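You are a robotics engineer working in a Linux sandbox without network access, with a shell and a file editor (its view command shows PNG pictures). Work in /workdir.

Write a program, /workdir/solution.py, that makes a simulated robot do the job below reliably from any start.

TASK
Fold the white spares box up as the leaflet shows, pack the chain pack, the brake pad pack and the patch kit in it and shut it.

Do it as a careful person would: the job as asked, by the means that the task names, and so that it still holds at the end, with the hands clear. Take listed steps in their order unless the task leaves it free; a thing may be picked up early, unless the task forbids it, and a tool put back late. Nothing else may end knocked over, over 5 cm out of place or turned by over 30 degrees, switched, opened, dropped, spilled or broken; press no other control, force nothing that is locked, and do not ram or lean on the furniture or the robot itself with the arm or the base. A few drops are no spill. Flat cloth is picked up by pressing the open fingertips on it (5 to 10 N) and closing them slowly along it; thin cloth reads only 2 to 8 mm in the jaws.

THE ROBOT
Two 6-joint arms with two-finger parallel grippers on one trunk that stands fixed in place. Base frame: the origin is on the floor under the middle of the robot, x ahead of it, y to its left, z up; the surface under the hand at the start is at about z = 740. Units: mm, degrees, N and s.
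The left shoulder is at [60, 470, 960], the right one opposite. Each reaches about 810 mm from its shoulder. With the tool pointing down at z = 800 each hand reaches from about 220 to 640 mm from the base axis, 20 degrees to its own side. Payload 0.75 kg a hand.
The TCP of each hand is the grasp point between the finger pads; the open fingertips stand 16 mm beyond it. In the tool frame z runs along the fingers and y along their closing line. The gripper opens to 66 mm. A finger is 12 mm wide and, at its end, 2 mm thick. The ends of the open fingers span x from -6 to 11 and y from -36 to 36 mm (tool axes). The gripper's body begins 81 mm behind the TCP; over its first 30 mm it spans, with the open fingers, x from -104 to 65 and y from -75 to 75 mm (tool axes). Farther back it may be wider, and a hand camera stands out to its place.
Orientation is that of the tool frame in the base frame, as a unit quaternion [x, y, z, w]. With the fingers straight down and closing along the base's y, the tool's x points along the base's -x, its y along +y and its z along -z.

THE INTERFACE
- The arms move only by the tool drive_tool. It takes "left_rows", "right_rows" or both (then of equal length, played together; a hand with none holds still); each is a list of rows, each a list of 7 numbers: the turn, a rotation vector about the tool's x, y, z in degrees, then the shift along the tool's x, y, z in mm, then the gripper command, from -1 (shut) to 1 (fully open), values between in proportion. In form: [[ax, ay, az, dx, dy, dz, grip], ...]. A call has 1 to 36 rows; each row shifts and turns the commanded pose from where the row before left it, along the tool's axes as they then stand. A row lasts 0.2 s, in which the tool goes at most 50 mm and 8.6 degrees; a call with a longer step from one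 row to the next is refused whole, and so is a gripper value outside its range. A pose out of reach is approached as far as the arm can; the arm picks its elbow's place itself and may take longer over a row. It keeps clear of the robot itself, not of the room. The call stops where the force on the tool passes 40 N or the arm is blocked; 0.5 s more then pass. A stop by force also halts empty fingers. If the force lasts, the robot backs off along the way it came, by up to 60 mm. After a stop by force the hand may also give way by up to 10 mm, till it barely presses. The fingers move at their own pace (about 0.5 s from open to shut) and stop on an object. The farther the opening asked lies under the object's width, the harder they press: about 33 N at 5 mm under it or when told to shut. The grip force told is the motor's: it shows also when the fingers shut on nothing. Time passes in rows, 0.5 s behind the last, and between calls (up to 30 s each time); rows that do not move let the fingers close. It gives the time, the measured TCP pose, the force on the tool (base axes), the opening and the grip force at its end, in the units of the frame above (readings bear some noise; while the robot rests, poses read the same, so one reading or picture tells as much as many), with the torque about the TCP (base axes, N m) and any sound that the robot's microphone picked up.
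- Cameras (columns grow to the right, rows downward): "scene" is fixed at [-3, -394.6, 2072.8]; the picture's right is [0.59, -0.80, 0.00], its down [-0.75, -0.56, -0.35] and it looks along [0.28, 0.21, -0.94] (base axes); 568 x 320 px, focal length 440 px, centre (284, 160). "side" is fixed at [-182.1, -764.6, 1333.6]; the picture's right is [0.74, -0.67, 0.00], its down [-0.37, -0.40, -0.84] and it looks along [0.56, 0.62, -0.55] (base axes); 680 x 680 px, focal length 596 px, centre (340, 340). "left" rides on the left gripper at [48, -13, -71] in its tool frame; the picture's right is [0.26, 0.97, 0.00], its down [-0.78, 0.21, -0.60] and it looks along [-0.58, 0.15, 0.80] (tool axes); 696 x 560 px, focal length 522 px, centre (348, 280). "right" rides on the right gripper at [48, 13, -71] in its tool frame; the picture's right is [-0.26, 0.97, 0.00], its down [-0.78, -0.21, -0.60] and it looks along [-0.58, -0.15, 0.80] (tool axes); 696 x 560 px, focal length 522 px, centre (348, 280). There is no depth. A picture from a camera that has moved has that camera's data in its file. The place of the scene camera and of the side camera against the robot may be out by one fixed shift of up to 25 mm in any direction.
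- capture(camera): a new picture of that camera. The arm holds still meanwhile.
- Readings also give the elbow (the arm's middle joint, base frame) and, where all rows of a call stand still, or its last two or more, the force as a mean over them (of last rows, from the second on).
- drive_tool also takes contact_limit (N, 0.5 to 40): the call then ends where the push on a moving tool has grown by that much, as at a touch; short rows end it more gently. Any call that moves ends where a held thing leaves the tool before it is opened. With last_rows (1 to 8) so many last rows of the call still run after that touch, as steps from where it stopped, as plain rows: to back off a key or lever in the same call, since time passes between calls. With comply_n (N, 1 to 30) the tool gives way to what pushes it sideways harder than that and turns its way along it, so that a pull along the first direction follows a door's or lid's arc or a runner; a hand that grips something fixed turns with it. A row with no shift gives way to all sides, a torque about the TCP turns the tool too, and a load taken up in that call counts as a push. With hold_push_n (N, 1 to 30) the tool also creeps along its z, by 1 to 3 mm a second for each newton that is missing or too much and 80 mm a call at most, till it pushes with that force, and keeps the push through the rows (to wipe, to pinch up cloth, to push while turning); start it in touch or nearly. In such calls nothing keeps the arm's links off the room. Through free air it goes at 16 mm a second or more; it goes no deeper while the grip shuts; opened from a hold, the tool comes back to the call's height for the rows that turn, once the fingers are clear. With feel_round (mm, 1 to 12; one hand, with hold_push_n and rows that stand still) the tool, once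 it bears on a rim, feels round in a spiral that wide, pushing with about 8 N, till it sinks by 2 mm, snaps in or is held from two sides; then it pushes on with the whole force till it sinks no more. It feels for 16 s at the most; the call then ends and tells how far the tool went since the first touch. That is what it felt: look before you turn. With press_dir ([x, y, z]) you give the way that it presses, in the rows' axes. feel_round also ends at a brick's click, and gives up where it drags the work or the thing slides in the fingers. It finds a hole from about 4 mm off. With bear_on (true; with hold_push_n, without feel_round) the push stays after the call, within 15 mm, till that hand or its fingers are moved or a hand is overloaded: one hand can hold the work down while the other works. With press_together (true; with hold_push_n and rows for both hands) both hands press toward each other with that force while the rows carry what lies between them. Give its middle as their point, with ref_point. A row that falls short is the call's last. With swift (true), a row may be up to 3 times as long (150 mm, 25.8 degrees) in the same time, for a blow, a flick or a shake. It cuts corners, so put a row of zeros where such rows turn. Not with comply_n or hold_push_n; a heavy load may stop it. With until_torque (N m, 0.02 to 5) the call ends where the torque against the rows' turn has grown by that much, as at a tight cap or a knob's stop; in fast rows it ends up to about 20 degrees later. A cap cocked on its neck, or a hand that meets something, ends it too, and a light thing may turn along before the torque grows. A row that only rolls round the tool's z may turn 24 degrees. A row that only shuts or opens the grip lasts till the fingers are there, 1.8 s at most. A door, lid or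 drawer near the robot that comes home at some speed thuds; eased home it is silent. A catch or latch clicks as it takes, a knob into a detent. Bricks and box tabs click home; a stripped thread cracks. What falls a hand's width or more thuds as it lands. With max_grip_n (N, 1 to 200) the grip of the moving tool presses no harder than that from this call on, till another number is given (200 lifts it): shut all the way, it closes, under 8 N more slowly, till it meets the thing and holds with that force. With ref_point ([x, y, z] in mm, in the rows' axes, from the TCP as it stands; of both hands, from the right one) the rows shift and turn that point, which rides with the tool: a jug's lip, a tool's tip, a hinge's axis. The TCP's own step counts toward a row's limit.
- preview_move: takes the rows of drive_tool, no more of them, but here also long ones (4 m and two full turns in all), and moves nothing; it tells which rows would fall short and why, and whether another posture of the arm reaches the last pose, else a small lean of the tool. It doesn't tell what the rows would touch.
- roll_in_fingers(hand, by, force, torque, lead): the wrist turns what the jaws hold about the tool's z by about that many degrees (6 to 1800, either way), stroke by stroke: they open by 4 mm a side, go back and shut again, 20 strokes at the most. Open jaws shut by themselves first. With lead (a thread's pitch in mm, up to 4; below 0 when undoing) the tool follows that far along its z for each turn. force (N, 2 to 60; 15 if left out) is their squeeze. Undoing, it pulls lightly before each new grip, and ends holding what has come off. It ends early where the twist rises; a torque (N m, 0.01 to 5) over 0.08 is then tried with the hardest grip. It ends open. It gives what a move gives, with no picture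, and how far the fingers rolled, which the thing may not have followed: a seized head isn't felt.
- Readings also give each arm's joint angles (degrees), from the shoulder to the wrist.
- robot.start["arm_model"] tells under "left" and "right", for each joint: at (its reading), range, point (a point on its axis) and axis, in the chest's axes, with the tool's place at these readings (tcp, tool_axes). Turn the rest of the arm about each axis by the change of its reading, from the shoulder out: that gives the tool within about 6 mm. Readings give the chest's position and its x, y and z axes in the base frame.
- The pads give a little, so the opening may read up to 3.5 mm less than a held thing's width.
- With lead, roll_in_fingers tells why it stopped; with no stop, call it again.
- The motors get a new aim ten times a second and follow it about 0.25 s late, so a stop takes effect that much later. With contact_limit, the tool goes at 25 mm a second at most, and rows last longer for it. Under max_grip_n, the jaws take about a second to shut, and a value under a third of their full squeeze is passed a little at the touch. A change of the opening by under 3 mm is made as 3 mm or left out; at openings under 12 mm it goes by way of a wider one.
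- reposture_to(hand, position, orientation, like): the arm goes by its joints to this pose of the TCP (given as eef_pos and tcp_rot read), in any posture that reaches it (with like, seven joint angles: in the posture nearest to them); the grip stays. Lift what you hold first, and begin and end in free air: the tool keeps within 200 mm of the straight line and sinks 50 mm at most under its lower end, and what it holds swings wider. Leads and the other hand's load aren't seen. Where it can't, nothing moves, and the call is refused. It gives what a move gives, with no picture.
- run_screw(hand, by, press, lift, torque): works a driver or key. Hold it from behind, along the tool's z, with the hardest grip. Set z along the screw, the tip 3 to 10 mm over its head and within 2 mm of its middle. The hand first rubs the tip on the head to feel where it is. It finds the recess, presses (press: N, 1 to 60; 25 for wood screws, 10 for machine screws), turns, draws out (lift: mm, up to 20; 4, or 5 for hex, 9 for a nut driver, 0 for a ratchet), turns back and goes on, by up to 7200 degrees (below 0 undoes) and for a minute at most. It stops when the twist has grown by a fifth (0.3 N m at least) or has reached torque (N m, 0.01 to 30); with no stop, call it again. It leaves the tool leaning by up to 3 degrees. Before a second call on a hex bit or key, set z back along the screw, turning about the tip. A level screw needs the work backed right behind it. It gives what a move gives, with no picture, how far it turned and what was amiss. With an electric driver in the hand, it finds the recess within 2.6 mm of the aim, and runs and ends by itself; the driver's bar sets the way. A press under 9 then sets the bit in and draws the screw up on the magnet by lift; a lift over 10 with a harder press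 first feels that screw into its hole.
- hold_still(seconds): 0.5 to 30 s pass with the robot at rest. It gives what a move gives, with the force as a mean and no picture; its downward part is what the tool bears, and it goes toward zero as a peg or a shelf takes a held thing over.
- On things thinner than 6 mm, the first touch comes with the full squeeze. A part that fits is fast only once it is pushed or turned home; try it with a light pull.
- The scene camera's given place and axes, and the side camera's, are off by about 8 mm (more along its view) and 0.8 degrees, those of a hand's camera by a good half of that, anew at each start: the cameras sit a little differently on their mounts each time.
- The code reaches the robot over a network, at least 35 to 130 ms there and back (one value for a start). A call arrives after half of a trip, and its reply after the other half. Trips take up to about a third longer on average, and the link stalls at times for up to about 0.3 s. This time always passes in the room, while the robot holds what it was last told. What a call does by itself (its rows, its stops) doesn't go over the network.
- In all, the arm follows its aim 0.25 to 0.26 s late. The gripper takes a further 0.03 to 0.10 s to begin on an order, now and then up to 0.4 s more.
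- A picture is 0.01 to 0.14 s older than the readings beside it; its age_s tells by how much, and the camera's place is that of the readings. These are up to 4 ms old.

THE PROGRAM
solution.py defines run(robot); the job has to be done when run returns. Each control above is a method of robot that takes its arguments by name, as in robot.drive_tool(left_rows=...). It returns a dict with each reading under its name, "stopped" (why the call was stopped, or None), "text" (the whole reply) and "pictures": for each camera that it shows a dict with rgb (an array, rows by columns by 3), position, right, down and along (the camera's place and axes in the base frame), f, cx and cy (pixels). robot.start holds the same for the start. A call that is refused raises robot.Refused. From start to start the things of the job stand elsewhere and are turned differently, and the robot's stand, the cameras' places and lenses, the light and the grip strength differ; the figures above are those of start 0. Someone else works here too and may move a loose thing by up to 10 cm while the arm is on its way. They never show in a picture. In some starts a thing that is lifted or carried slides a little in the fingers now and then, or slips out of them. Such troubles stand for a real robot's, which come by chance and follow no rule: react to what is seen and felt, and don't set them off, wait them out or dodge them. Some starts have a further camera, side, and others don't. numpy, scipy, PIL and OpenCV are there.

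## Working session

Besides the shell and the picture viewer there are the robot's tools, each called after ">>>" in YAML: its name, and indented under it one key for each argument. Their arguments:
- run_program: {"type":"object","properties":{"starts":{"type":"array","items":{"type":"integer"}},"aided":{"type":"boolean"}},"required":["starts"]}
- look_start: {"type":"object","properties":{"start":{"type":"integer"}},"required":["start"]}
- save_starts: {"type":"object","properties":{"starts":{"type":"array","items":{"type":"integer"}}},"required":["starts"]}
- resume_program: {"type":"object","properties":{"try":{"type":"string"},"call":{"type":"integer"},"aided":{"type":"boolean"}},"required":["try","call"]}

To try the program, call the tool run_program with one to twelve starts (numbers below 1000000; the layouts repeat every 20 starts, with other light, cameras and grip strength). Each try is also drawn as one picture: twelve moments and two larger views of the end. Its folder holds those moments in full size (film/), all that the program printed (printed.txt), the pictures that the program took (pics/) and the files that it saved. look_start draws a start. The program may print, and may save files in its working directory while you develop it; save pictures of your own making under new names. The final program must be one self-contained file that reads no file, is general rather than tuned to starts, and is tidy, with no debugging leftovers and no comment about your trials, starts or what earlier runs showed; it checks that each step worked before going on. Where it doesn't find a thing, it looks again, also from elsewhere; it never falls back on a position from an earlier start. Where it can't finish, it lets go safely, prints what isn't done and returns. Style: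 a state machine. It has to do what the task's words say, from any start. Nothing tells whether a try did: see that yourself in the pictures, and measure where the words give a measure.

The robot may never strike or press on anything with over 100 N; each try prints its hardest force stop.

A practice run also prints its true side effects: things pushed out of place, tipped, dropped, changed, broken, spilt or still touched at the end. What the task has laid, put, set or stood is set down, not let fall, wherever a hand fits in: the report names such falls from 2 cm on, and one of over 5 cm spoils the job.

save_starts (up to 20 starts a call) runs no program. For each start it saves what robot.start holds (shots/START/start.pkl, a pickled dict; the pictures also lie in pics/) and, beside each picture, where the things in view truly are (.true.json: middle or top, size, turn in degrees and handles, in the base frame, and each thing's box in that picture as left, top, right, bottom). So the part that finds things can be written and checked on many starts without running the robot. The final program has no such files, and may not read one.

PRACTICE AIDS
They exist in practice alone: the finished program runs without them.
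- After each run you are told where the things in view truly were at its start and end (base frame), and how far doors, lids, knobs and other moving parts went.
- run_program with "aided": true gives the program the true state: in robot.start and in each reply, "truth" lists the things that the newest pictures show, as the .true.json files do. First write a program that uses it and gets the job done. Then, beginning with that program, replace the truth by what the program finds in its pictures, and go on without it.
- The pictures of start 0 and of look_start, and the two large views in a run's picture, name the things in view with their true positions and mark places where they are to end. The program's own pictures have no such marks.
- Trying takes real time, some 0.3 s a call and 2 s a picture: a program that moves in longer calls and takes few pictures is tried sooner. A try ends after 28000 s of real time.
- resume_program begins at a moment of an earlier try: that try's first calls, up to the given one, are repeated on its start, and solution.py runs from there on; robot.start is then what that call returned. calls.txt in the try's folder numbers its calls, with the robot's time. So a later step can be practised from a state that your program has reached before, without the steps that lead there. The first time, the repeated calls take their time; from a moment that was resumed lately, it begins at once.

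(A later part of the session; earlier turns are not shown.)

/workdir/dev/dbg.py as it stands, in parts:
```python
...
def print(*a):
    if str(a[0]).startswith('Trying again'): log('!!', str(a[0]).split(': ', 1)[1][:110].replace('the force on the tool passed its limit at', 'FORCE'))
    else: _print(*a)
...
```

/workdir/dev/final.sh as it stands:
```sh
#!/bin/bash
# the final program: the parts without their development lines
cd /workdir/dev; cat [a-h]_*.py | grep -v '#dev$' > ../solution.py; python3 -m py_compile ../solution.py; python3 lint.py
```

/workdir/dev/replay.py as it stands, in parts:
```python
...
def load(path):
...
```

View /workdir/runs/137_start252/film.png

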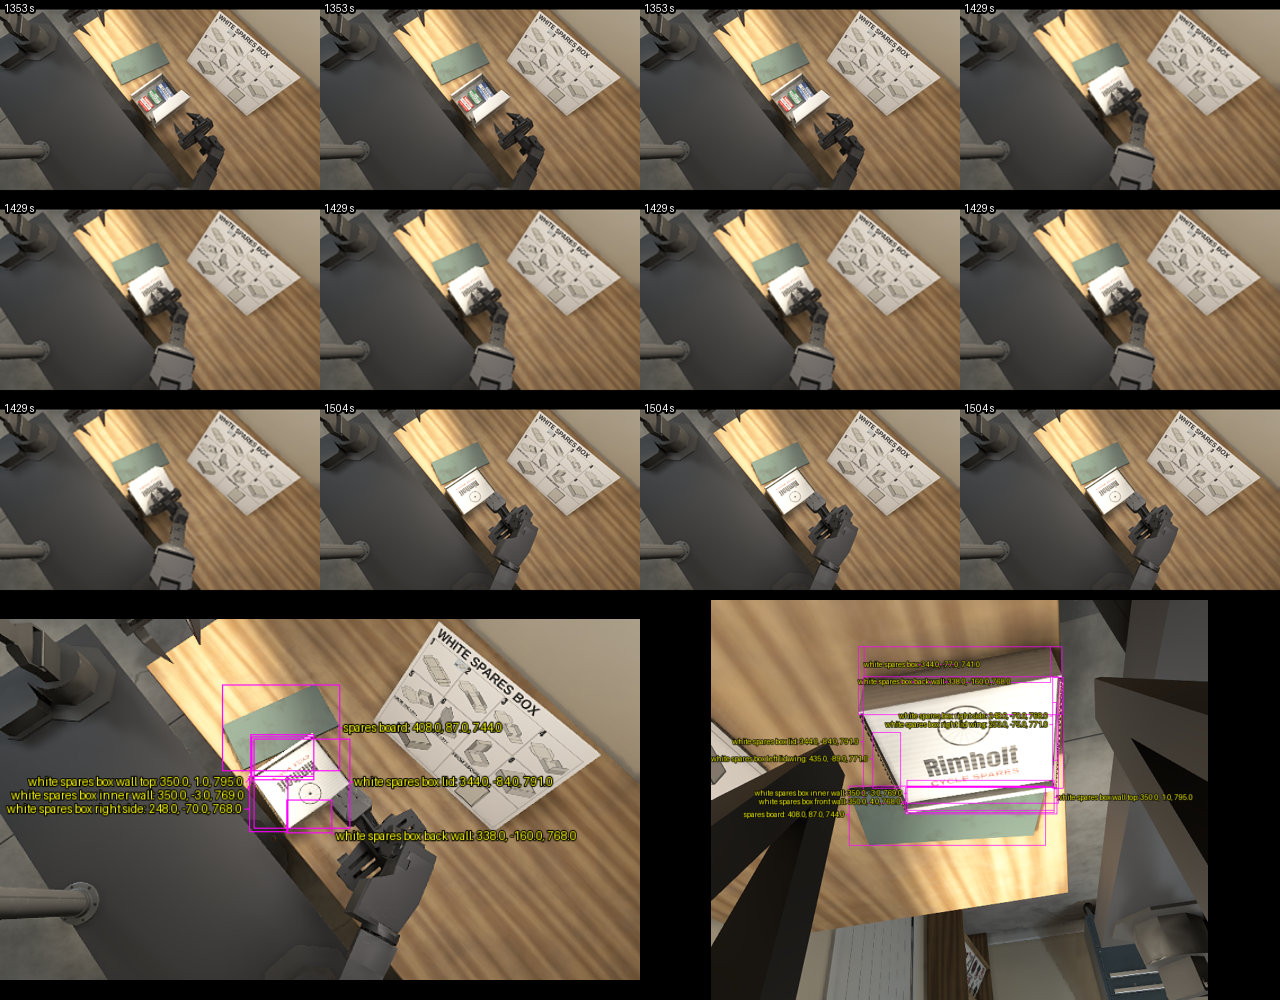

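>>> run_program:
  starts: [259,257,252,248]
  aided: true

```text
start 259: the program ran to its end; ended at 1411 s after 590 calls; force stops 0; side effects: none; picture: runs/138_start259/film.png
truly, at the start (base frame, mm): white spares box middle [366.0, -224.0, 741.0], turned -180.0 degrees; chain pack middle [461.0, 97.0, 759.0], turned -106.0 degrees; white spares box inside top [366.0, -225.0, 743.0], turned -180.0 degrees; brake pad pack middle [377.0, 123.0, 758.0], turned -110.0 degrees; patch kit middle [296.0, 149.0, 758.0], turned -113.0 degrees; white spares box front wall middle [366.0, -115.0, 741.0], turned to -0.0 degrees (shut 90.0, open 0.0); white spares box wall top middle [366.0, -85.0, 741.0], turned to -0.0 degrees (shut 90.0, open 0.0); white spares box inner wall middle [365.0, -56.0, 741.0], turned to -0.0 degrees (shut 90.0, open 0.0); white spares box right front ear middle [243.0, -116.0, 741.0], turned to -0.0 degrees (shut 90.0, open 0.0); white spares box right side middle [243.0, -224.0, 741.0], turned to 0.0 degrees (shut 90.0, open 0.0); spares board middle [377.0, 123.0, 744.0], turned -108.0 degrees; white spares box left front ear middle [489.0, -116.0, 741.0], turned to -0.0 degrees (shut 90.0, open 0.0); white spares box left side middle [489.0, -223.0, 741.0], turned to 0.0 degrees (shut 90.0, open 0.0); white spares box back wall middle [366.0, -332.0, 741.0], turned to -0.0 degrees (shut 90.0, open 0.0); white spares box right back ear middle [243.0, -331.0, 741.0], turned to 0.0 degrees (shut 90.0, open 0.0); white spares box left back ear middle [489.0, -331.0, 741.0], turned to 0.0 degrees (shut 90.0, open 0.0)
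truly, at the end (base frame, mm): white spares box middle [344.0, -80.0, 741.0], turned 174.0 degrees; chain pack middle [395.0, -90.0, 753.0], turned -97.0 degrees; white spares box inside top [344.0, -82.0, 743.0], turned 174.0 degrees; brake pad pack middle [289.0, -72.0, 752.0], turned -95.0 degrees; white spares box back wall middle [336.0, -163.0, 768.0], turned to 87.8 degrees (shut 90.0, open 0.0); white spares box right back ear middle [270.0, -152.0, 768.0], turned to 89.6 degrees (shut 90.0, open 0.0); white spares box left back ear middle [404.0, -165.0, 768.0], turned to 89.5 degrees (shut 90.0, open 0.0); spares board middle [377.0, 123.0, 744.0], turned -108.0 degrees; white spares box lid middle [343.0, -87.0, 791.0], turned to 94.5 degrees (shut 90.0, open 0.0); white spares box wall top middle [352.0, -2.0, 795.0], turned to 85.9 degrees (shut 90.0, open 0.0); white spares box right front ear middle [285.0, 4.0, 768.0], turned to 89.6 degrees (shut 90.0, open 0.0); white spares box front wall middle [352.0, 1.0, 768.0], turned to 89.5 degrees (shut 90.0, open 0.0); white spares box inner wall middle [351.0, -6.0, 769.0], turned to 93.3 degrees (shut 90.0, open 0.0); white spares box right lid wing middle [252.0, -76.0, 771.0], turned to 90.4 degrees (shut 90.0, open 0.0); white spares box left lid wing middle [434.0, -94.0, 771.0], turned to 92.3 degrees (shut 90.0, open 0.0); white spares box lid flap middle [351.0, -11.0, 766.0], turned to 85.3 degrees (shut 90.0, open 0.0)
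truly, parts that move: white spares box front wall turns from 90 (shut) to 0 (open) degrees: -0 at the start, -2.9 to 90.5 on the way, 89.5 at the end; white spares box wall top turns from 90 (shut) to 0 (open) degrees: -0 at the start, -0 to 128.4 on the way, 85.9 at the end; white spares box inner wall turns from 90 (shut) to 0 (open) degrees: -0 at the start, -0 to 109.3 on the way, 93.3 at the end; white spares box right front ear turns from 90 (shut) to 0 (open) degrees: -0 at the start, -25.7 to 150.2 on the way, 89.6 at the end; white spares box right side turns from 90 (shut) to 0 (open) degrees: 0 at the start, 0 to 147.1 on the way, 89.7 at the end; white spares box left front ear turns from 90 (shut) to 0 (open) degrees: -0 at the start, -22.4 to 150 on the way, 89.6 at the end; white spares box left side turns from 90 (shut) to 0 (open) degrees: 0 at the start, 0 to 145.9 on the way, 89.7 at the end; white spares box back wall turns from 90 (shut) to 0 (open) degrees: -0 at the start, -1 to 90.5 on the way, 87.8 at the end
The box is folded, packed and shut.

start 257: the program ran to its end; ended at 1462 s after 601 calls; force stops 0; side effects: none; picture: runs/138_start257/film.png
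truly, at the start (base frame, mm): white spares box middle [432.0, -261.0, 741.0], turned 163.0 degrees; chain pack middle [490.0, 93.0, 759.0], turned -96.0 degrees; white spares box inside top [432.0, -262.0, 743.0], turned 163.0 degrees; brake pad pack middle [403.0, 105.0, 758.0], turned -100.0 degrees; patch kit middle [319.0, 117.0, 758.0], turned -103.0 degrees; spares board middle [403.0, 105.0, 744.0], turned -98.0 degrees; white spares box front wall middle [465.0, -157.0, 741.0], turned to -0.0 degrees (shut 90.0, open 0.0); white spares box right side middle [315.0, -224.0, 741.0], turned to 0.0 degrees (shut 90.0, open 0.0); white spares box right front ear middle [347.0, -121.0, 741.0], turned to -0.0 degrees (shut 90.0, open 0.0); white spares box wall top middle [474.0, -129.0, 741.0], turned to -0.0 degrees (shut 90.0, open 0.0); white spares box inner wall middle [482.0, -101.0, 741.0], turned to -0.0 degrees (shut 90.0, open 0.0); white spares box back wall middle [400.0, -364.0, 741.0], turned to -0.0 degrees (shut 90.0, open 0.0); white spares box right back ear middle [283.0, -327.0, 741.0], turned to 0.0 degrees (shut 90.0, open 0.0); white spares box left side middle [550.0, -297.0, 741.0], turned to 0.0 degrees (shut 90.0, open 0.0); white spares box left front ear middle [582.0, -195.0, 741.0], turned to -0.0 degrees (shut 90.0, open 0.0); white spares box left back ear middle [518.0, -400.0, 741.0], turned to 0.0 degrees (shut 90.0, open 0.0)
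truly, at the end (base frame, mm): white spares box middle [350.0, -92.0, 741.0], turned 175.0 degrees; chain pack middle [407.0, -99.0, 753.0], turned -96.0 degrees; white spares box inside top [350.0, -93.0, 743.0], turned 175.0 degrees; brake pad pack middle [300.0, -83.0, 752.0], turned -95.0 degrees; patch kit middle [353.0, -86.0, 752.0], turned -95.0 degrees; white spares box back wall middle [343.0, -174.0, 768.0], turned to 87.8 degrees (shut 90.0, open 0.0); white spares box right back ear middle [276.0, -164.0, 768.0], turned to 89.7 degrees (shut 90.0, open 0.0); white spares box left back ear middle [410.0, -176.0, 768.0], turned to 89.5 degrees (shut 90.0, open 0.0); white spares box lid middle [350.0, -99.0, 791.0], turned to 94.7 degrees (shut 90.0, open 0.0); spares board middle [403.0, 105.0, 744.0], turned -98.0 degrees; white spares box wall top middle [358.0, -13.0, 795.0], turned to 85.1 degrees (shut 90.0, open 0.0); white spares box right lid wing middle [259.0, -88.0, 771.0], turned to 91.3 degrees (shut 90.0, open 0.0); white spares box right front ear middle [291.0, -7.0, 768.0], turned to 89.6 degrees (shut 90.0, open 0.0); white spares box right side middle [254.0, -83.0, 768.0], turned to 89.7 degrees (shut 90.0, open 0.0); white spares box left lid wing middle [441.0, -105.0, 771.0], turned to 92.5 degrees (shut 90.0, open 0.0); white spares box front wall middle [358.0, -10.0, 768.0], turned to 89.5 degrees (shut 90.0, open 0.0)
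truly, parts that move: white spares box front wall turns from 90 (shut) to 0 (open) degrees: -0 at the start, -1.7 to 90.5 on the way, 89.5 at the end; white spares box right side turns from 90 (shut) to 0 (open) degrees: 0 at the start, 0 to 144.5 on the way, 89.7 at the end; white spares box right front ear turns from 90 (shut) to 0 (open) degrees: -0 at the start, -18.9 to 151 on the way, 89.6 at the end; white spares box wall top turns from 90 (shut) to 0 (open) degrees: -0 at the start, -0.1 to 134.3 on the way, 85.1 at the end; white spares box inner wall turns from 90 (shut) to 0 (open) degrees: -0 at the start, -0 to 106.1 on the way, 94.1 at the end; white spares box back wall turns from 90 (shut) to 0 (open) degrees: -0 at the start, -1.2 to 90.5 on the way, 87.8 at the end; white spares box right back ear turns from 90 (shut) to 0 (open) degrees: 0 at the start, -19.2 to 157.6 on the way, 89.7 at the end; white spares box left side turns from 90 (shut) to 0 (open) degrees: 0 at the start, 0 to 155.4 on the way, 90 at the end
The box is folded, packed and shut.

start 252: the program ran to its end; ended at 1537 s after 629 calls; force stops 0; side effects: none; picture: runs/138_start252/film.png
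truly, at the start (base frame, mm): white spares box middle [422.0, -221.0, 741.0], turned 177.0 degrees; chain pack middle [494.0, 67.0, 759.0], turned -102.0 degrees; white spares box inside top [422.0, -222.0, 743.0], turned 177.0 degrees; brake pad pack middle [408.0, 87.0, 758.0], turned -105.0 degrees; patch kit middle [326.0, 106.0, 758.0], turned -109.0 degrees; spares board middle [408.0, 87.0, 744.0], turned -103.0 degrees; white spares box front wall middle [428.0, -113.0, 741.0], turned to -0.0 degrees (shut 90.0, open 0.0); white spares box right front ear middle [305.0, -106.0, 741.0], turned to -0.0 degrees (shut 90.0, open 0.0); white spares box wall top middle [429.0, -83.0, 741.0], turned to -0.0 degrees (shut 90.0, open 0.0); white spares box right side middle [299.0, -214.0, 741.0], turned to 0.0 degrees (shut 90.0, open 0.0); white spares box inner wall middle [431.0, -53.0, 741.0], turned to -0.0 degrees (shut 90.0, open 0.0); white spares box back wall middle [416.0, -329.0, 741.0], turned to -0.0 degrees (shut 90.0, open 0.0); white spares box left front ear middle [551.0, -120.0, 741.0], turned to -0.0 degrees (shut 90.0, open 0.0); white spares box left side middle [545.0, -227.0, 741.0], turned to 0.0 degrees (shut 90.0, open 0.0); white spares box right back ear middle [293.0, -321.0, 741.0], turned to 0.0 degrees (shut 90.0, open 0.0); white spares box left back ear middle [539.0, -335.0, 741.0], turned to 0.0 degrees (shut 90.0, open 0.0)
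truly, at the end (base frame, mm): white spares box middle [349.0, -76.0, 741.0], turned 173.0 degrees; chain pack middle [405.0, -90.0, 753.0], turned -100.0 degrees; white spares box inside top [349.0, -77.0, 743.0], turned 173.0 degrees; brake pad pack middle [293.0, -65.0, 752.0], turned -95.0 degrees; patch kit middle [348.0, -69.0, 752.0], turned -97.0 degrees; white spares box back wall middle [339.0, -158.0, 768.0], turned to 87.8 degrees (shut 90.0, open 0.0); white spares box right back ear middle [272.0, -145.0, 768.0], turned to 89.8 degrees (shut 90.0, open 0.0); white spares box left back ear middle [406.0, -162.0, 768.0], turned to 89.5 degrees (shut 90.0, open 0.0); white spares box wall top middle [358.0, 2.0, 795.0], turned to 84.2 degrees (shut 90.0, open 0.0); white spares box lid middle [348.0, -83.0, 791.0], turned to 94.7 degrees (shut 90.0, open 0.0); spares board middle [409.0, 87.0, 744.0], turned -103.0 degrees; white spares box right front ear middle [292.0, 10.0, 768.0], turned to 89.6 degrees (shut 90.0, open 0.0); white spares box front wall middle [359.0, 5.0, 768.0], turned to 89.5 degrees (shut 90.0, open 0.0); white spares box inner wall middle [358.0, -2.0, 769.0], turned to 95.0 degrees (shut 90.0, open 0.0); white spares box lid flap middle [357.0, -6.0, 766.0], turned to 85.1 degrees (shut 90.0, open 0.0); white spares box right lid wing middle [258.0, -69.0, 771.0], turned to 92.4 degrees (shut 90.0, open 0.0)
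truly, parts that move: white spares box front wall turns from 90 (shut) to 0 (open) degrees: -0 at the start, -1.6 to 90.5 on the way, 89.5 at the end; white spares box right front ear turns from 90 (shut) to 0 (open) degrees: -0 at the start, -20.5 to 149.5 on the way, 89.6 at the end; white spares box wall top turns from 90 (shut) to 0 (open) degrees: -0 at the start, -0.1 to 135.3 on the way, 84.2 at the end; white spares box right side turns from 90 (shut) to 0 (open) degrees: 0 at the start, 0 to 145.2 on the way, 89.7 at the end; white spares box inner wall turns from 90 (shut) to 0 (open) degrees: -0 at the start, -0 to 106.9 on the way, 95 at the end; white spares box back wall turns from 90 (shut) to 0 (open) degrees: -0 at the start, -1.2 to 90.5 on the way, 87.8 at the end; white spares box left front ear turns from 90 (shut) to 0 (open) degrees: -0 at the start, -43.5 to 150.2 on the way, 89.6 at the end; white spares box left side turns from 90 (shut) to 0 (open) degrees: 0 at the start, 0 to 152.4 on the way, 90 at the end
The box is folded, packed and shut.

start 248: the program ran to its end; ended at 1494 s after 631 calls; force stops 0; side effects: none; picture: runs/138_start248/film.png
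truly, at the start (base frame, mm): white spares box middle [397.0, -220.0, 741.0], turned 176.0 degrees; chain pack middle [465.0, 96.0, 759.0], turned -95.0 degrees; white spares box inside top [397.0, -221.0, 743.0], turned 176.0 degrees; brake pad pack middle [377.0, 106.0, 758.0], turned -98.0 degrees; patch kit middle [293.0, 116.0, 758.0], turned -102.0 degrees; white spares box right front ear middle [281.0, -105.0, 741.0], turned to -0.0 degrees (shut 90.0, open 0.0); spares board middle [377.0, 106.0, 744.0], turned -96.0 degrees; white spares box front wall middle [404.0, -112.0, 741.0], turned to -0.0 degrees (shut 90.0, open 0.0); white spares box wall top middle [406.0, -82.0, 741.0], turned to -0.0 degrees (shut 90.0, open 0.0); white spares box inner wall middle [408.0, -52.0, 741.0], turned to -0.0 degrees (shut 90.0, open 0.0); white spares box right side middle [274.0, -212.0, 741.0], turned to 0.0 degrees (shut 90.0, open 0.0); white spares box left front ear middle [527.0, -120.0, 741.0], turned to -0.0 degrees (shut 90.0, open 0.0); white spares box right back ear middle [268.0, -319.0, 741.0], turned to 0.0 degrees (shut 90.0, open 0.0); white spares box back wall middle [390.0, -328.0, 741.0], turned to -0.0 degrees (shut 90.0, open 0.0); white spares box left side middle [520.0, -227.0, 741.0], turned to 0.0 degrees (shut 90.0, open 0.0); white spares box left back ear middle [513.0, -335.0, 741.0], turned to 0.0 degrees (shut 90.0, open 0.0)
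truly, at the end (base frame, mm): white spares box middle [357.0, -84.0, 741.0], turned 173.0 degrees; chain pack middle [417.0, -94.0, 753.0], turned -99.0 degrees; white spares box inside top [357.0, -86.0, 743.0], turned 173.0 degrees; brake pad pack middle [308.0, -74.0, 752.0], turned -95.0 degrees; patch kit middle [362.0, -80.0, 752.0], turned -97.0 degrees; white spares box back wall middle [348.0, -166.0, 768.0], turned to 87.8 degrees (shut 90.0, open 0.0); white spares box right back ear middle [282.0, -154.0, 768.0], turned to 89.8 degrees (shut 90.0, open 0.0); white spares box left back ear middle [415.0, -170.0, 768.0], turned to 89.5 degrees (shut 90.0, open 0.0); spares board middle [377.0, 106.0, 744.0], turned -96.0 degrees; white spares box lid middle [357.0, -91.0, 791.0], turned to 94.7 degrees (shut 90.0, open 0.0); white spares box wall top middle [366.0, -6.0, 795.0], turned to 84.1 degrees (shut 90.0, open 0.0); white spares box right front ear middle [300.0, 2.0, 768.0], turned to 89.6 degrees (shut 90.0, open 0.0); white spares box right lid wing middle [267.0, -78.0, 771.0], turned to 93.7 degrees (shut 90.0, open 0.0); white spares box front wall middle [367.0, -3.0, 768.0], turned to 89.5 degrees (shut 90.0, open 0.0); white spares box left lid wing middle [447.0, -99.0, 771.0], turned to 92.7 degrees (shut 90.0, open 0.0); white spares box right side middle [261.0, -73.0, 768.0], turned to 89.7 degrees (shut 90.0, open 0.0)
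truly, parts that move: white spares box right front ear turns from 90 (shut) to 0 (open) degrees: -0 at the start, -18.9 to 151.1 on the way, 89.6 at the end; white spares box front wall turns from 90 (shut) to 0 (open) degrees: -0 at the start, -1.6 to 90.5 on the way, 89.5 at the end; white spares box wall top turns from 90 (shut) to 0 (open) degrees: -0 at the start, -0.1 to 130.9 on the way, 84.1 at the end; white spares box inner wall turns from 90 (shut) to 0 (open) degrees: -0 at the start, -0 to 107.4 on the way, 95.1 at the end; white spares box right side turns from 90 (shut) to 0 (open) degrees: 0 at the start, 0 to 144.6 on the way, 89.7 at the end; white spares box left front ear turns from 90 (shut) to 0 (open) degrees: -0 at the start, -42.1 to 150.5 on the way, 89.6 at the end; white spares box right back ear turns from 90 (shut) to 0 (open) degrees: 0 at the start, -19.2 to 156.9 on the way, 89.8 at the end; white spares box back wall turns from 90 (shut) to 0 (open) degrees: -0 at the start, -0.6 to 90.5 on the way, 87.8 at the end
The box is folded, packed and shut.
```

```bash
cd /workdir && for s in 259 257 252 248; do echo "--- $s"; grep -c '' runs/138_start$s/log.txt; grep -o '!![^|]*' runs/138_start$s/log.txt | cut -c1-90; grep -o '== [a-z]* @[0-9]*' runs/138_start$s/log.txt | tr '\n' ' '; echo; sed -n '/== shut/,$p' runs/138_start$s/log.txt | sed 's/merits[ 0-9]*//g' | cut -c1-260 | head -4; done; python3 - <<'P'
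import pickle,glob,numpy as np
np.set_printoptions(precision=1,suppress=True)
for s in (259,257,252,248):
    m={'left':0,'right':0}
    for p in glob.glob(f'/workdir/runs/138_start{s}/ck_*.pkl'):
        try: st=pickle.load(open(p,'rb'))
        except Exception as e: print(e); break
        for h in m: m[h]=max(m[h],abs(st['arms'][h]['bias']).max())
    print(s,m)
P
```

```text
--- 259
58
!! TRIP merits 87 328 354 207 154
== sides @21 == ears @167 == rim @241 == front @300 == turned @322 == wings @332 == flap @415 == lid @443 == packs @482 == shut @543 == done @588 
== shut @543 t=1232 chl1.02 [-1. -1.  0.] 0 chl0.95 [ 0. -1.  0.] 0 chl0.75 [ 1. -1.  0.] 0 chl0.69 [ 0. -1.  0.] -0 dz0.1 err [-0.6  0.7 -2.2] g51.5 chr0.89 [-2. -2.  0.] 0 brl1.27 [-2. -1.  0.] 0 brl1.18 [-1. -0.  0.] 0 brl1.08 [ 0. -0.  0.] 0 brl1.01 [1. 0.
563 shut_  > back=48 NBE=90 FBE=89 lid=40  1:90,66,70/y-119  ; m-1.2(-1.6)  2:85,72,111/y-119 !! TRIP 
583 shut_  > y=-80 yaw=-6 rim=86 inner=93 NS=90 back=88 lid=94 flap=85 | 1:90,61,70/y-96  ; m2.8(3.9) m0.2(-0.1)  2:85,71,109/y-97 3:85,84,113/y-97 4:88,94,85/y-80 
== done @588 t=1385
--- 257
58
!! TRIP merits 98 358 363 360 172 merits 528 525 533 merits 531 531 536 merits 363 360 354
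== sides @19 == ears @147 == rim @220 == front @287 == turned @309 == wings @319 == flap @415 == lid @445 == packs @484 == shut @543 == done @599 
== shut @543 t=1227 chl1.19 [-1.  2.  0.] 1 chl1.23 [-1.  3.  0.] 0 chl0.98 [-1.  2.  0.] 0 chl0.83 [-1.  1.  0.] 0 dz-1.9 err [1.3 1.5 1.2] g51.6 chr0.94 [3. 2. 0.] -1 brl1.11 [-2.  2.  0.] 1 brl1.33 [-1.  1.  0.] 1 brl1.21 [-1.  1.  0.] 1 brl1.13 [-0.  1.  0
563 shut_  > back=48 NBE=90 lid=40 |||| 1:90,65,70/y-121 front-2 ; m-1.0(-1.5) front-2 2:86,72,110/y-121 !! TRIP 
594 shut_  > y=-92 back=88 FBE=90 lid=95 flap=85 | 1:90,61,70/y-93 front-2 ; m3.6(4.6) m0.2(1.0) front-2 2:85,70,114/y-93 3:87,85,116/y-94 4:88,95,85/y-92 
== done @599 t=1438
--- 252
58
!! TRIP merits 76 370 343 362 170 <572lr back+8 lid-6 flap+11 > merits 417 534 <575lr flap
!! the box is not where it was merits 58 344 347 317 172 <593lr flap+9 > merits 600 600 me
== sides @21 == ears @142 == rim @217 == front @276 == turned @298 == wings @310 == flap @406 == lid @443 == packs @488 == shut @548 == done @628 
== shut @548 t=1244 chl1.20 [6. 4. 0.] 1 chl1.21 [6. 4. 0.] 0 chl0.97 [6. 4. 0.] 0 chl0.86 [5. 2. 0.] 0 dz0.5 err [ 1.4 -0.5  2.1] g51.5 chr0.94 [4. 4. 0.] -1 brl1.28 [5. 5. 0.] 0 brl1.35 [5. 3. 0.] 0 brl1.19 [5. 3. 0.] -1 brl1.03 [5. 3. 0.] -1 dz-0.2 err [ 0.
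570 shut_  > back=47 NBE=90 lid=38 | 1:90,66,73/y-124 front-2 ; m-1.8(-1.8) m0.4(0.6) front-2 2:85,70,113/y-124 !! TRIP <572lr back+8 lid-6 flap+11 > <575lr flap+12 >
591 shut_  > y=-104 yaw=-5 ||| 1:90,60,73/y-104 <580l lid+19 flap+12 > x+6 front-3 lid+19 flap+12 ; <583l NOFIT > !! the box is not where it was <593lr flap+9 > 
620 shut_  > x=349 y=-76 yaw=-7 back=88 FBE=90 lid=95 flap=85 || 1:90,59,72/y-76 x+6 front-3 FBE+4 flap+3 ; m5.6(6.1) <613l NOFIT > m0.0(-0.7) x+6 front-3 FBE+4 flap+3 2:85,72,113/y-76 3:87,85,114/y-77 4:87,95,85/y-76 
--- 248
59
!! the chain pack is not squarely between the fingers
!! TRIP merits 131 433 435 428 189 merits 553 571 569 <598lr flap+10 > merits 572 566 meri
== sides @21 == ears @117 == rim @186 == front @253 == turned @275 == wings @285 == flap @410 == lid @448 == packs @488 == shut @573 == done @629 
== shut @573 t=1258 chr0.81 [ 2. -6.  0.] -0 chl0.99 [ 0. -5.  0.] -0 chl0.97 [-1. -6.  0.] -0 chl0.86 [-1. -8.  0.] -0 chl0.72 [-0. -9.  0.] -0 dz-1.7 err [ 0.  -2.2  1.4] g51.7 chr0.94 [-0. -6.  0.] 0 brl1.26 [-1. -7.  0.] -0 brl1.28 [-1. -6.  0.] -1 brl1.18
593 shut_  > NBE=89 back=47 FBE=91 lid=40 |||| 1:90,65,72/y-112 y-6 ; m-0.9(-1.4) y-6 2:85,72,109/y-112 !! TRIP <598lr flap+10 > 
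624 shut_  > y=-84 yaw=-7 back=85 lid=95 flap=85 | 1:90,59,72/y-80 front-2 ; m5.3(5.7) m0.0(-1.3) front-2 2:85,72,109/y-80 3:85,89,90/y-84 4:85,95,85/y-84 
== done @629 t=1468
259 {'left': np.float64(0.7147131428989602), 'right': np.float64(0.8797266412486353)}
257 {'left': np.float64(0.6218459203634985), 'right': np.float64(0.6514686250771573)}
252 {'left': np.float64(0.5906192638275828), 'right': np.float64(0.7090613286414323)}
248 {'left': np.float64(0.9145044222676063), 'right': np.float64(1.278013593036705)}
```

```bash
cd /workdir && dev/final.sh && cp solution.py dev/final_v4.py.txt && mkdir -p dev/v4 && cp dev/[a-h]_*.py dev/v4/ && md5sum solution.py && wc -l solution.py && grep -n "log(\|#dev\|truth\|open(\|TRIP\|JOB" solution.py | head
```

```text
2141 lines; 0 over 130; longest 130
c0701641b2f52900618d3c15878c48b2  solution.py
2140 solution.py
261:        red, self.light = (cv2.GaussianBlur(np.log(self.rgb[..., k] + 25), (0, 0), 0.8) for k in (0, 2))
320:    bright = cv2.GaussianBlur(np.log(view.rgb.max(2) + 25), (0, 0), 0.8)
587:    logs = cv2.GaussianBlur(np.log(view.rgb + 12), (0, 0), 0.8)
```

>>> run_program:
  starts: [260,261,262,263,264,265,266,267,268,269]

```text
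start 260: the program ran to its end; ended at 1310 s after 542 calls; force stops 0; side effects: none; picture: runs/139_start260/film.png
truly, at the start (base frame, mm): white spares box middle [374.0, -262.0, 741.0], turned -176.0 degrees; chain pack middle [496.0, 101.0, 759.0], turned -104.0 degrees; white spares box inside top [374.0, -264.0, 743.0], turned -176.0 degrees; brake pad pack middle [411.0, 125.0, 758.0], turned -108.0 degrees; patch kit middle [329.0, 148.0, 758.0], turned -111.0 degrees; spares board middle [411.0, 125.0, 744.0], turned -106.0 degrees; white spares box back wall middle [381.0, -370.0, 741.0], turned to -0.0 degrees (shut 90.0, open 0.0); white spares box left side middle [497.0, -254.0, 741.0], turned to 0.0 degrees (shut 90.0, open 0.0); white spares box inner wall middle [363.0, -95.0, 741.0], turned to -0.0 degrees (shut 90.0, open 0.0); white spares box left back ear middle [504.0, -361.0, 741.0], turned to 0.0 degrees (shut 90.0, open 0.0); white spares box front wall middle [367.0, -154.0, 741.0], turned to -0.0 degrees (shut 90.0, open 0.0); white spares box right side middle [251.0, -271.0, 741.0], turned to 0.0 degrees (shut 90.0, open 0.0); white spares box right back ear middle [259.0, -378.0, 741.0], turned to 0.0 degrees (shut 90.0, open 0.0); white spares box wall top middle [365.0, -124.0, 741.0], turned to -0.0 degrees (shut 90.0, open 0.0); white spares box left front ear middle [489.0, -146.0, 741.0], turned to -0.0 degrees (shut 90.0, open 0.0); white spares box lid middle [389.0, -473.0, 741.0], turned to 0.0 degrees (shut 90.0, open 0.0)
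truly, at the end (base frame, mm): white spares box middle [347.0, -123.0, 741.0], turned 178.0 degrees; chain pack middle [402.0, -124.0, 753.0], turned -92.0 degrees; white spares box inside top [347.0, -125.0, 743.0], turned 178.0 degrees; brake pad pack middle [295.0, -113.0, 752.0], turned -92.0 degrees; patch kit middle [347.0, -116.0, 752.0], turned -93.0 degrees; white spares box back wall middle [344.0, -206.0, 768.0], turned to 87.8 degrees (shut 90.0, open 0.0); white spares box right back ear middle [277.0, -199.0, 768.0], turned to 89.5 degrees (shut 90.0, open 0.0); white spares box left back ear middle [411.0, -204.0, 768.0], turned to 89.5 degrees (shut 90.0, open 0.0); white spares box lid middle [347.0, -130.0, 791.0], turned to 94.7 degrees (shut 90.0, open 0.0); spares board middle [411.0, 125.0, 744.0], turned -106.0 degrees; white spares box right lid wing middle [256.0, -124.0, 771.0], turned to 92.1 degrees (shut 90.0, open 0.0); white spares box right side middle [250.0, -119.0, 768.0], turned to 89.7 degrees (shut 90.0, open 0.0); white spares box wall top middle [350.0, -44.0, 795.0], turned to 86.0 degrees (shut 90.0, open 0.0); white spares box left lid wing middle [438.0, -131.0, 771.0], turned to 91.4 degrees (shut 90.0, open 0.0); white spares box left side middle [443.0, -126.0, 768.0], turned to 90.1 degrees (shut 90.0, open 0.0); white spares box right front ear middle [283.0, -42.0, 768.0], turned to 89.6 degrees (shut 90.0, open 0.0)
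truly, parts that move: white spares box back wall turns from 90 (shut) to 0 (open) degrees: -0 at the start, -0.9 to 90.6 on the way, 87.8 at the end; white spares box left side turns from 90 (shut) to 0 (open) degrees: 0 at the start, 0 to 150.5 on the way, 90.1 at the end; white spares box inner wall turns from 90 (shut) to 0 (open) degrees: -0 at the start, -0 to 107.4 on the way, 93.3 at the end; white spares box left back ear turns from 90 (shut) to 0 (open) degrees: 0 at the start, -37.4 to 156.8 on the way, 89.5 at the end; white spares box front wall turns from 90 (shut) to 0 (open) degrees: -0 at the start, -2.4 to 90.5 on the way, 89.5 at the end; white spares box right side turns from 90 (shut) to 0 (open) degrees: 0 at the start, 0 to 149.2 on the way, 89.7 at the end; white spares box right back ear turns from 90 (shut) to 0 (open) degrees: 0 at the start, -32.3 to 157.9 on the way, 89.5 at the end; white spares box wall top turns from 90 (shut) to 0 (open) degrees: -0 at the start, -0.1 to 133.5 on the way, 86 at the end
The box is folded, packed and shut.

start 261: the program ran to its end; ended at 1405 s after 581 calls; force stops 1, the hardest at 40 N; side effects: none; picture: runs/139_start261/film.png
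truly, at the start (base frame, mm): white spares box middle [431.0, -94.0, 741.0], turned 152.0 degrees; chain pack middle [488.0, 261.0, 759.0], turned -96.0 degrees; white spares box inside top [430.0, -96.0, 743.0], turned 152.0 degrees; brake pad pack middle [400.0, 273.0, 758.0], turned -99.0 degrees; patch kit middle [316.0, 284.0, 758.0], turned -103.0 degrees; white spares box right side middle [322.0, -37.0, 741.0], turned to 0.0 degrees (shut 90.0, open 0.0); white spares box right back ear middle [272.0, -132.0, 741.0], turned to 0.0 degrees (shut 90.0, open 0.0); white spares box right front ear middle [372.0, 58.0, 741.0], turned to -0.0 degrees (shut 90.0, open 0.0); white spares box back wall middle [380.0, -190.0, 741.0], turned to -0.0 degrees (shut 90.0, open 0.0); white spares box front wall middle [481.0, 2.0, 741.0], turned to -0.0 degrees (shut 90.0, open 0.0); white spares box wall top middle [495.0, 28.0, 741.0], turned to -0.0 degrees (shut 90.0, open 0.0); spares board middle [400.0, 273.0, 744.0], turned -97.0 degrees; white spares box right lid wing middle [231.0, -231.0, 741.0], turned to 0.0 degrees (shut 90.0, open 0.0); white spares box inner wall middle [509.0, 54.0, 741.0], turned to -0.0 degrees (shut 90.0, open 0.0); white spares box left side middle [540.0, -152.0, 741.0], turned to 0.0 degrees (shut 90.0, open 0.0); white spares box lid middle [332.0, -281.0, 741.0], turned to -0.0 degrees (shut 90.0, open 0.0)
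truly, at the end (base frame, mm): white spares box middle [352.0, -105.0, 741.0], turned 177.0 degrees; chain pack middle [403.0, -108.0, 753.0], turned -94.0 degrees; white spares box inside top [352.0, -107.0, 743.0], turned 177.0 degrees; brake pad pack middle [295.0, -92.0, 752.0], turned -92.0 degrees; patch kit middle [349.0, -96.0, 752.0], turned -94.0 degrees; white spares box back wall middle [347.0, -187.0, 768.0], turned to 87.8 degrees (shut 90.0, open 0.0); white spares box right back ear middle [280.0, -179.0, 768.0], turned to 89.6 degrees (shut 90.0, open 0.0); white spares box left back ear middle [414.0, -187.0, 768.0], turned to 89.6 degrees (shut 90.0, open 0.0); spares board middle [400.0, 273.0, 744.0], turned -97.0 degrees; white spares box lid middle [351.0, -112.0, 791.0], turned to 94.7 degrees (shut 90.0, open 0.0); white spares box wall top middle [356.0, -26.0, 795.0], turned to 84.7 degrees (shut 90.0, open 0.0); white spares box right lid wing middle [259.0, -104.0, 771.0], turned to 89.9 degrees (shut 90.0, open 0.0); white spares box right side middle [255.0, -99.0, 768.0], turned to 89.7 degrees (shut 90.0, open 0.0); white spares box right front ear middle [289.0, -23.0, 768.0], turned to 89.6 degrees (shut 90.0, open 0.0); white spares box left lid wing middle [442.0, -115.0, 771.0], turned to 93.2 degrees (shut 90.0, open 0.0); white spares box front wall middle [356.0, -23.0, 768.0], turned to 89.5 degrees (shut 90.0, open 0.0)
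truly, parts that move: white spares box right side turns from 90 (shut) to 0 (open) degrees: 0 at the start, 0 to 145.1 on the way, 89.7 at the end; white spares box right back ear turns from 90 (shut) to 0 (open) degrees: 0 at the start, -20.6 to 158.1 on the way, 89.6 at the end; white spares box right front ear turns from 90 (shut) to 0 (open) degrees: -0 at the start, -20.4 to 149.8 on the way, 89.6 at the end; white spares box back wall turns from 90 (shut) to 0 (open) degrees: -0 at the start, -0.9 to 90.6 on the way, 87.8 at the end; white spares box front wall turns from 90 (shut) to 0 (open) degrees: -0 at the start, -1 to 90.5 on the way, 89.5 at the end; white spares box wall top turns from 90 (shut) to 0 (open) degrees: -0 at the start, -0.1 to 132.8 on the way, 84.7 at the end; white spares box right lid wing turns from 90 (shut) to 0 (open) degrees: 0 at the start, 0 to 152.4 on the way, 89.9 at the end; white spares box inner wall turns from 90 (shut) to 0 (open) degrees: -0 at the start, -0 to 106.8 on the way, 94.4 at the end
Trying again to fold the side walls up: stopped in row 7 (right hand): the force on the tool passed its limit at 40 N (the readings are from after the stop); the commanded pose is now the measured one
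The box is folded, packed and shut.

start 262: the program ran to its end; ended at 1283 s after 534 calls; force stops 0; side effects: none; picture: runs/139_start262/film.png
truly, at the start (base frame, mm): white spares box middle [361.0, -222.0, 741.0], turned -175.0 degrees; chain pack middle [466.0, 124.0, 759.0], turned -79.0 degrees; white spares box inside top [361.0, -224.0, 743.0], turned -175.0 degrees; brake pad pack middle [380.0, 109.0, 758.0], turned -82.0 degrees; patch kit middle [296.0, 95.0, 758.0], turned -86.0 degrees; spares board middle [380.0, 109.0, 744.0], turned -80.0 degrees; white spares box inner wall middle [348.0, -55.0, 741.0], turned to -0.0 degrees (shut 90.0, open 0.0); white spares box wall top middle [350.0, -85.0, 741.0], turned to -0.0 degrees (shut 90.0, open 0.0); white spares box front wall middle [353.0, -114.0, 741.0], turned to -0.0 degrees (shut 90.0, open 0.0); white spares box back wall middle [370.0, -330.0, 741.0], turned to -0.0 degrees (shut 90.0, open 0.0); white spares box left side middle [484.0, -213.0, 741.0], turned to 0.0 degrees (shut 90.0, open 0.0); white spares box left back ear middle [492.0, -320.0, 741.0], turned to 0.0 degrees (shut 90.0, open 0.0); white spares box left front ear middle [475.0, -105.0, 741.0], turned to -0.0 degrees (shut 90.0, open 0.0); white spares box right front ear middle [230.0, -125.0, 741.0], turned to -0.0 degrees (shut 90.0, open 0.0); white spares box right side middle [238.0, -232.0, 741.0], turned to 0.0 degrees (shut 90.0, open 0.0); white spares box right back ear middle [247.0, -339.0, 741.0], turned to 0.0 degrees (shut 90.0, open 0.0)
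truly, at the end (base frame, mm): white spares box middle [339.0, -130.0, 741.0], turned 177.0 degrees; chain pack middle [393.0, -130.0, 753.0], turned -93.0 degrees; white spares box inside top [339.0, -131.0, 743.0], turned 177.0 degrees; brake pad pack middle [285.0, -118.0, 752.0], turned -93.0 degrees; patch kit middle [338.0, -121.0, 752.0], turned -93.0 degrees; white spares box back wall middle [335.0, -212.0, 768.0], turned to 87.8 degrees (shut 90.0, open 0.0); white spares box right back ear middle [268.0, -205.0, 768.0], turned to 89.5 degrees (shut 90.0, open 0.0); white spares box left back ear middle [402.0, -211.0, 768.0], turned to 89.5 degrees (shut 90.0, open 0.0); spares board middle [380.0, 109.0, 744.0], turned -80.0 degrees; white spares box lid middle [338.0, -137.0, 791.0], turned to 94.6 degrees (shut 90.0, open 0.0); white spares box right lid wing middle [247.0, -130.0, 771.0], turned to 91.7 degrees (shut 90.0, open 0.0); white spares box right side middle [242.0, -125.0, 768.0], turned to 89.7 degrees (shut 90.0, open 0.0); white spares box wall top middle [342.0, -51.0, 795.0], turned to 85.5 degrees (shut 90.0, open 0.0); white spares box left lid wing middle [429.0, -138.0, 771.0], turned to 93.0 degrees (shut 90.0, open 0.0); white spares box left side middle [435.0, -134.0, 768.0], turned to 90.4 degrees (shut 90.0, open 0.0); white spares box right front ear middle [275.0, -48.0, 768.0], turned to 89.6 degrees (shut 90.0, open 0.0)
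truly, parts that move: white spares box inner wall turns from 90 (shut) to 0 (open) degrees: -0 at the start, -0 to 107.8 on the way, 93.7 at the end; white spares box wall top turns from 90 (shut) to 0 (open) degrees: -0 at the start, -0.1 to 129.7 on the way, 85.5 at the end; white spares box front wall turns from 90 (shut) to 0 (open) degrees: -0 at the start, -2.6 to 90.5 on the way, 89.5 at the end; white spares box back wall turns from 90 (shut) to 0 (open) degrees: -0 at the start, -0.4 to 90.6 on the way, 87.8 at the end; white spares box left side turns from 90 (shut) to 0 (open) degrees: 0 at the start, 0 to 152.1 on the way, 90.4 at the end; white spares box left back ear turns from 90 (shut) to 0 (open) degrees: 0 at the start, -42.9 to 157.6 on the way, 89.5 at the end; white spares box left front ear turns from 90 (shut) to 0 (open) degrees: -0 at the start, -42.6 to 150.6 on the way, 89.6 at the end; white spares box right front ear turns from 90 (shut) to 0 (open) degrees: -0 at the start, -27.8 to 150 on the way, 89.6 at the end
The box is folded, packed and shut.

start 263: the program ran to its end; ended at 1296 s after 549 calls; force stops 0; side effects: none; picture: runs/139_start263/film.png
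truly, at the start (base frame, mm): white spares box middle [411.0, -222.0, 741.0], turned 174.0 degrees; chain pack middle [454.0, 134.0, 759.0], turned -82.0 degrees; white spares box inside top [411.0, -224.0, 743.0], turned 174.0 degrees; brake pad pack middle [366.0, 124.0, 758.0], turned -86.0 degrees; patch kit middle [282.0, 115.0, 758.0], turned -89.0 degrees; white spares box right side middle [289.0, -209.0, 741.0], turned to 0.0 degrees (shut 90.0, open 0.0); spares board middle [366.0, 124.0, 744.0], turned -84.0 degrees; white spares box front wall middle [423.0, -114.0, 741.0], turned to -0.0 degrees (shut 90.0, open 0.0); white spares box right front ear middle [301.0, -102.0, 741.0], turned to -0.0 degrees (shut 90.0, open 0.0); white spares box wall top middle [426.0, -85.0, 741.0], turned to -0.0 degrees (shut 90.0, open 0.0); white spares box back wall middle [400.0, -330.0, 741.0], turned to -0.0 degrees (shut 90.0, open 0.0); white spares box right back ear middle [278.0, -316.0, 741.0], turned to 0.0 degrees (shut 90.0, open 0.0); white spares box inner wall middle [430.0, -55.0, 741.0], turned to -0.0 degrees (shut 90.0, open 0.0); white spares box left side middle [534.0, -235.0, 741.0], turned to 0.0 degrees (shut 90.0, open 0.0); white spares box left front ear middle [545.0, -128.0, 741.0], turned to -0.0 degrees (shut 90.0, open 0.0); white spares box left back ear middle [522.0, -342.0, 741.0], turned to 0.0 degrees (shut 90.0, open 0.0)
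truly, at the end (base frame, mm): white spares box middle [348.0, -99.0, 741.0], turned 177.0 degrees; chain pack middle [400.0, -104.0, 753.0], turned -94.0 degrees; white spares box inside top [348.0, -101.0, 743.0], turned 177.0 degrees; brake pad pack middle [289.0, -90.0, 752.0], turned -90.0 degrees; patch kit middle [343.0, -95.0, 752.0], turned -93.0 degrees; white spares box back wall middle [344.0, -182.0, 768.0], turned to 87.8 degrees (shut 90.0, open 0.0); white spares box right back ear middle [277.0, -173.0, 768.0], turned to 90.3 degrees (shut 90.0, open 0.0); spares board middle [366.0, 124.0, 744.0], turned -84.0 degrees; white spares box left back ear middle [411.0, -181.0, 768.0], turned to 90.3 degrees (shut 90.0, open 0.0); white spares box lid middle [348.0, -106.0, 793.0], turned to 93.7 degrees (shut 90.0, open 0.0); white spares box wall top middle [353.0, -21.0, 795.0], turned to 87.8 degrees (shut 90.0, open 0.0); white spares box right lid wing middle [257.0, -98.0, 772.0], turned to 92.1 degrees (shut 90.0, open 0.0); white spares box right side middle [252.0, -94.0, 768.0], turned to 89.7 degrees (shut 90.0, open 0.0); white spares box right front ear middle [285.0, -17.0, 768.0], turned to 89.6 degrees (shut 90.0, open 0.0); white spares box front wall middle [353.0, -17.0, 768.0], turned to 89.5 degrees (shut 90.0, open 0.0); white spares box left lid wing middle [440.0, -108.0, 772.0], turned to 90.8 degrees (shut 90.0, open 0.0)
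truly, parts that move: white spares box right side turns from 90 (shut) to 0 (open) degrees: 0 at the start, 0 to 145.2 on the way, 89.7 at the end; white spares box front wall turns from 90 (shut) to 0 (open) degrees: -0 at the start, -3.1 to 90.5 on the way, 89.5 at the end; white spares box right front ear turns from 90 (shut) to 0 (open) degrees: -0 at the start, -20.5 to 150.3 on the way, 89.6 at the end; white spares box wall top turns from 90 (shut) to 0 (open) degrees: -0 at the start, -0.1 to 128.3 on the way, 87.8 at the end; white spares box back wall turns from 90 (shut) to 0 (open) degrees: -0 at the start, -1.2 to 90.6 on the way, 87.8 at the end; white spares box right back ear turns from 90 (shut) to 0 (open) degrees: 0 at the start, -20.8 to 157.6 on the way, 90.3 at the end; white spares box inner wall turns from 90 (shut) to 0 (open) degrees: -0 at the start, -0 to 108 on the way, 91.4 at the end; white spares box left side turns from 90 (shut) to 0 (open) degrees: 0 at the start, 0 to 148.4 on the way, 89.7 at the end
The box is folded, packed and shut.

start 264: the program ran to its end; ended at 1356 s after 599 calls; force stops 0; side effects: none; picture: runs/139_start264/film.png
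truly, at the start (base frame, mm): white spares box middle [393.0, -241.0, 741.0], turned -169.0 degrees; chain pack middle [471.0, 88.0, 759.0], turned -78.0 degrees; white spares box inside top [394.0, -242.0, 743.0], turned -169.0 degrees; brake pad pack middle [385.0, 72.0, 758.0], turned -82.0 degrees; patch kit middle [301.0, 57.0, 758.0], turned -85.0 degrees; white spares box back wall middle [415.0, -347.0, 741.0], turned to -0.0 degrees (shut 90.0, open 0.0); white spares box right back ear middle [294.0, -370.0, 741.0], turned to 0.0 degrees (shut 90.0, open 0.0); white spares box right side middle [272.0, -265.0, 741.0], turned to 0.0 degrees (shut 90.0, open 0.0); white spares box left back ear middle [535.0, -321.0, 741.0], turned to 0.0 degrees (shut 90.0, open 0.0); white spares box left side middle [514.0, -216.0, 741.0], turned to 0.0 degrees (shut 90.0, open 0.0); white spares box lid middle [435.0, -448.0, 741.0], turned to 0.0 degrees (shut 90.0, open 0.0); white spares box front wall middle [372.0, -134.0, 741.0], turned to -0.0 degrees (shut 90.0, open 0.0); white spares box right lid wing middle [326.0, -473.0, 741.0], turned to 0.0 degrees (shut 90.0, open 0.0); white spares box left lid wing middle [546.0, -428.0, 741.0], turned to 0.0 degrees (shut 90.0, open 0.0); box leaflet middle [672.0, -281.0, 873.0], turned -86.0 degrees; white spares box wall top middle [366.0, -105.0, 741.0], turned to -0.0 degrees (shut 90.0, open 0.0)
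truly, at the end (base frame, mm): white spares box middle [354.0, -116.0, 741.0], turned 178.0 degrees; chain pack middle [409.0, -120.0, 753.0], turned -93.0 degrees; white spares box inside top [354.0, -118.0, 743.0], turned 178.0 degrees; brake pad pack middle [301.0, -104.0, 752.0], turned -92.0 degrees; patch kit middle [354.0, -106.0, 752.0], turned -93.0 degrees; white spares box back wall middle [351.0, -198.0, 768.0], turned to 88.7 degrees (shut 90.0, open 0.0); white spares box right back ear middle [283.0, -191.0, 768.0], turned to 90.8 degrees (shut 90.0, open 0.0); white spares box left back ear middle [418.0, -198.0, 768.0], turned to 89.5 degrees (shut 90.0, open 0.0); white spares box lid middle [354.0, -122.0, 791.0], turned to 93.8 degrees (shut 90.0, open 0.0); spares board middle [385.0, 72.0, 744.0], turned -80.0 degrees; white spares box right lid wing middle [263.0, -116.0, 771.0], turned to 92.7 degrees (shut 90.0, open 0.0); white spares box right side middle [257.0, -112.0, 768.0], turned to 89.7 degrees (shut 90.0, open 0.0); white spares box wall top middle [357.0, -38.0, 795.0], turned to 88.0 degrees (shut 90.0, open 0.0); white spares box left lid wing middle [446.0, -124.0, 771.0], turned to 90.7 degrees (shut 90.0, open 0.0); white spares box left side middle [451.0, -120.0, 768.0], turned to 89.6 degrees (shut 90.0, open 0.0); white spares box right front ear middle [290.0, -35.0, 768.0], turned to 89.6 degrees (shut 90.0, open 0.0)
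truly, parts that move: white spares box back wall turns from 90 (shut) to 0 (open) degrees: -0 at the start, -1 to 90.5 on the way, 88.7 at the end; white spares box right back ear turns from 90 (shut) to 0 (open) degrees: 0 at the start, -22.5 to 158 on the way, 90.8 at the end; white spares box right side turns from 90 (shut) to 0 (open) degrees: 0 at the start, 0 to 145.8 on the way, 89.7 at the end; white spares box left back ear turns from 90 (shut) to 0 (open) degrees: 0 at the start, -31 to 158.1 on the way, 89.5 at the end; white spares box left side turns from 90 (shut) to 0 (open) degrees: 0 at the start, 0 to 148.9 on the way, 89.6 at the end; white spares box lid turns from 90 (shut) to 0 (open) degrees: 0 at the start, -0.3 to 93.8 on the way, 93.8 at the end; white spares box front wall turns from 90 (shut) to 0 (open) degrees: -0 at the start, -1.8 to 90.5 on the way, 89.5 at the end; white spares box right lid wing turns from 90 (shut) to 0 (open) degrees: 0 at the start, 0 to 157 on the way, 92.7 at the end
The box is folded, packed and shut.

start 265: the program ran to its end; ended at 1396 s after 592 calls; force stops 1, the hardest at 41 N; side effects: none; picture: runs/139_start265/film.png
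truly, at the start (base frame, mm): white spares box middle [453.0, -96.0, 741.0], turned -169.0 degrees; chain pack middle [480.0, 256.0, 759.0], turned -94.0 degrees; white spares box inside top [453.0, -98.0, 743.0], turned -169.0 degrees; brake pad pack middle [393.0, 264.0, 758.0], turned -97.0 degrees; patch kit middle [308.0, 272.0, 758.0], turned -101.0 degrees; white spares box right front ear middle [312.0, -14.0, 741.0], turned to -0.0 degrees (shut 90.0, open 0.0); white spares box right side middle [332.0, -119.0, 741.0], turned to 0.0 degrees (shut 90.0, open 0.0); spares board middle [393.0, 264.0, 744.0], turned -95.0 degrees; white spares box front wall middle [432.0, 10.0, 741.0], turned to -0.0 degrees (shut 90.0, open 0.0); white spares box wall top middle [427.0, 39.0, 741.0], turned to -0.0 degrees (shut 90.0, open 0.0); white spares box inner wall middle [421.0, 68.0, 741.0], turned to -0.0 degrees (shut 90.0, open 0.0); white spares box right back ear middle [352.0, -225.0, 741.0], turned to 0.0 degrees (shut 90.0, open 0.0); white spares box back wall middle [473.0, -203.0, 741.0], turned to -0.0 degrees (shut 90.0, open 0.0); white spares box left front ear middle [553.0, 32.0, 741.0], turned to -0.0 degrees (shut 90.0, open 0.0); white spares box left side middle [574.0, -73.0, 741.0], turned to 0.0 degrees (shut 90.0, open 0.0); white spares box right lid wing middle [382.0, -328.0, 741.0], turned to 0.0 degrees (shut 90.0, open 0.0)
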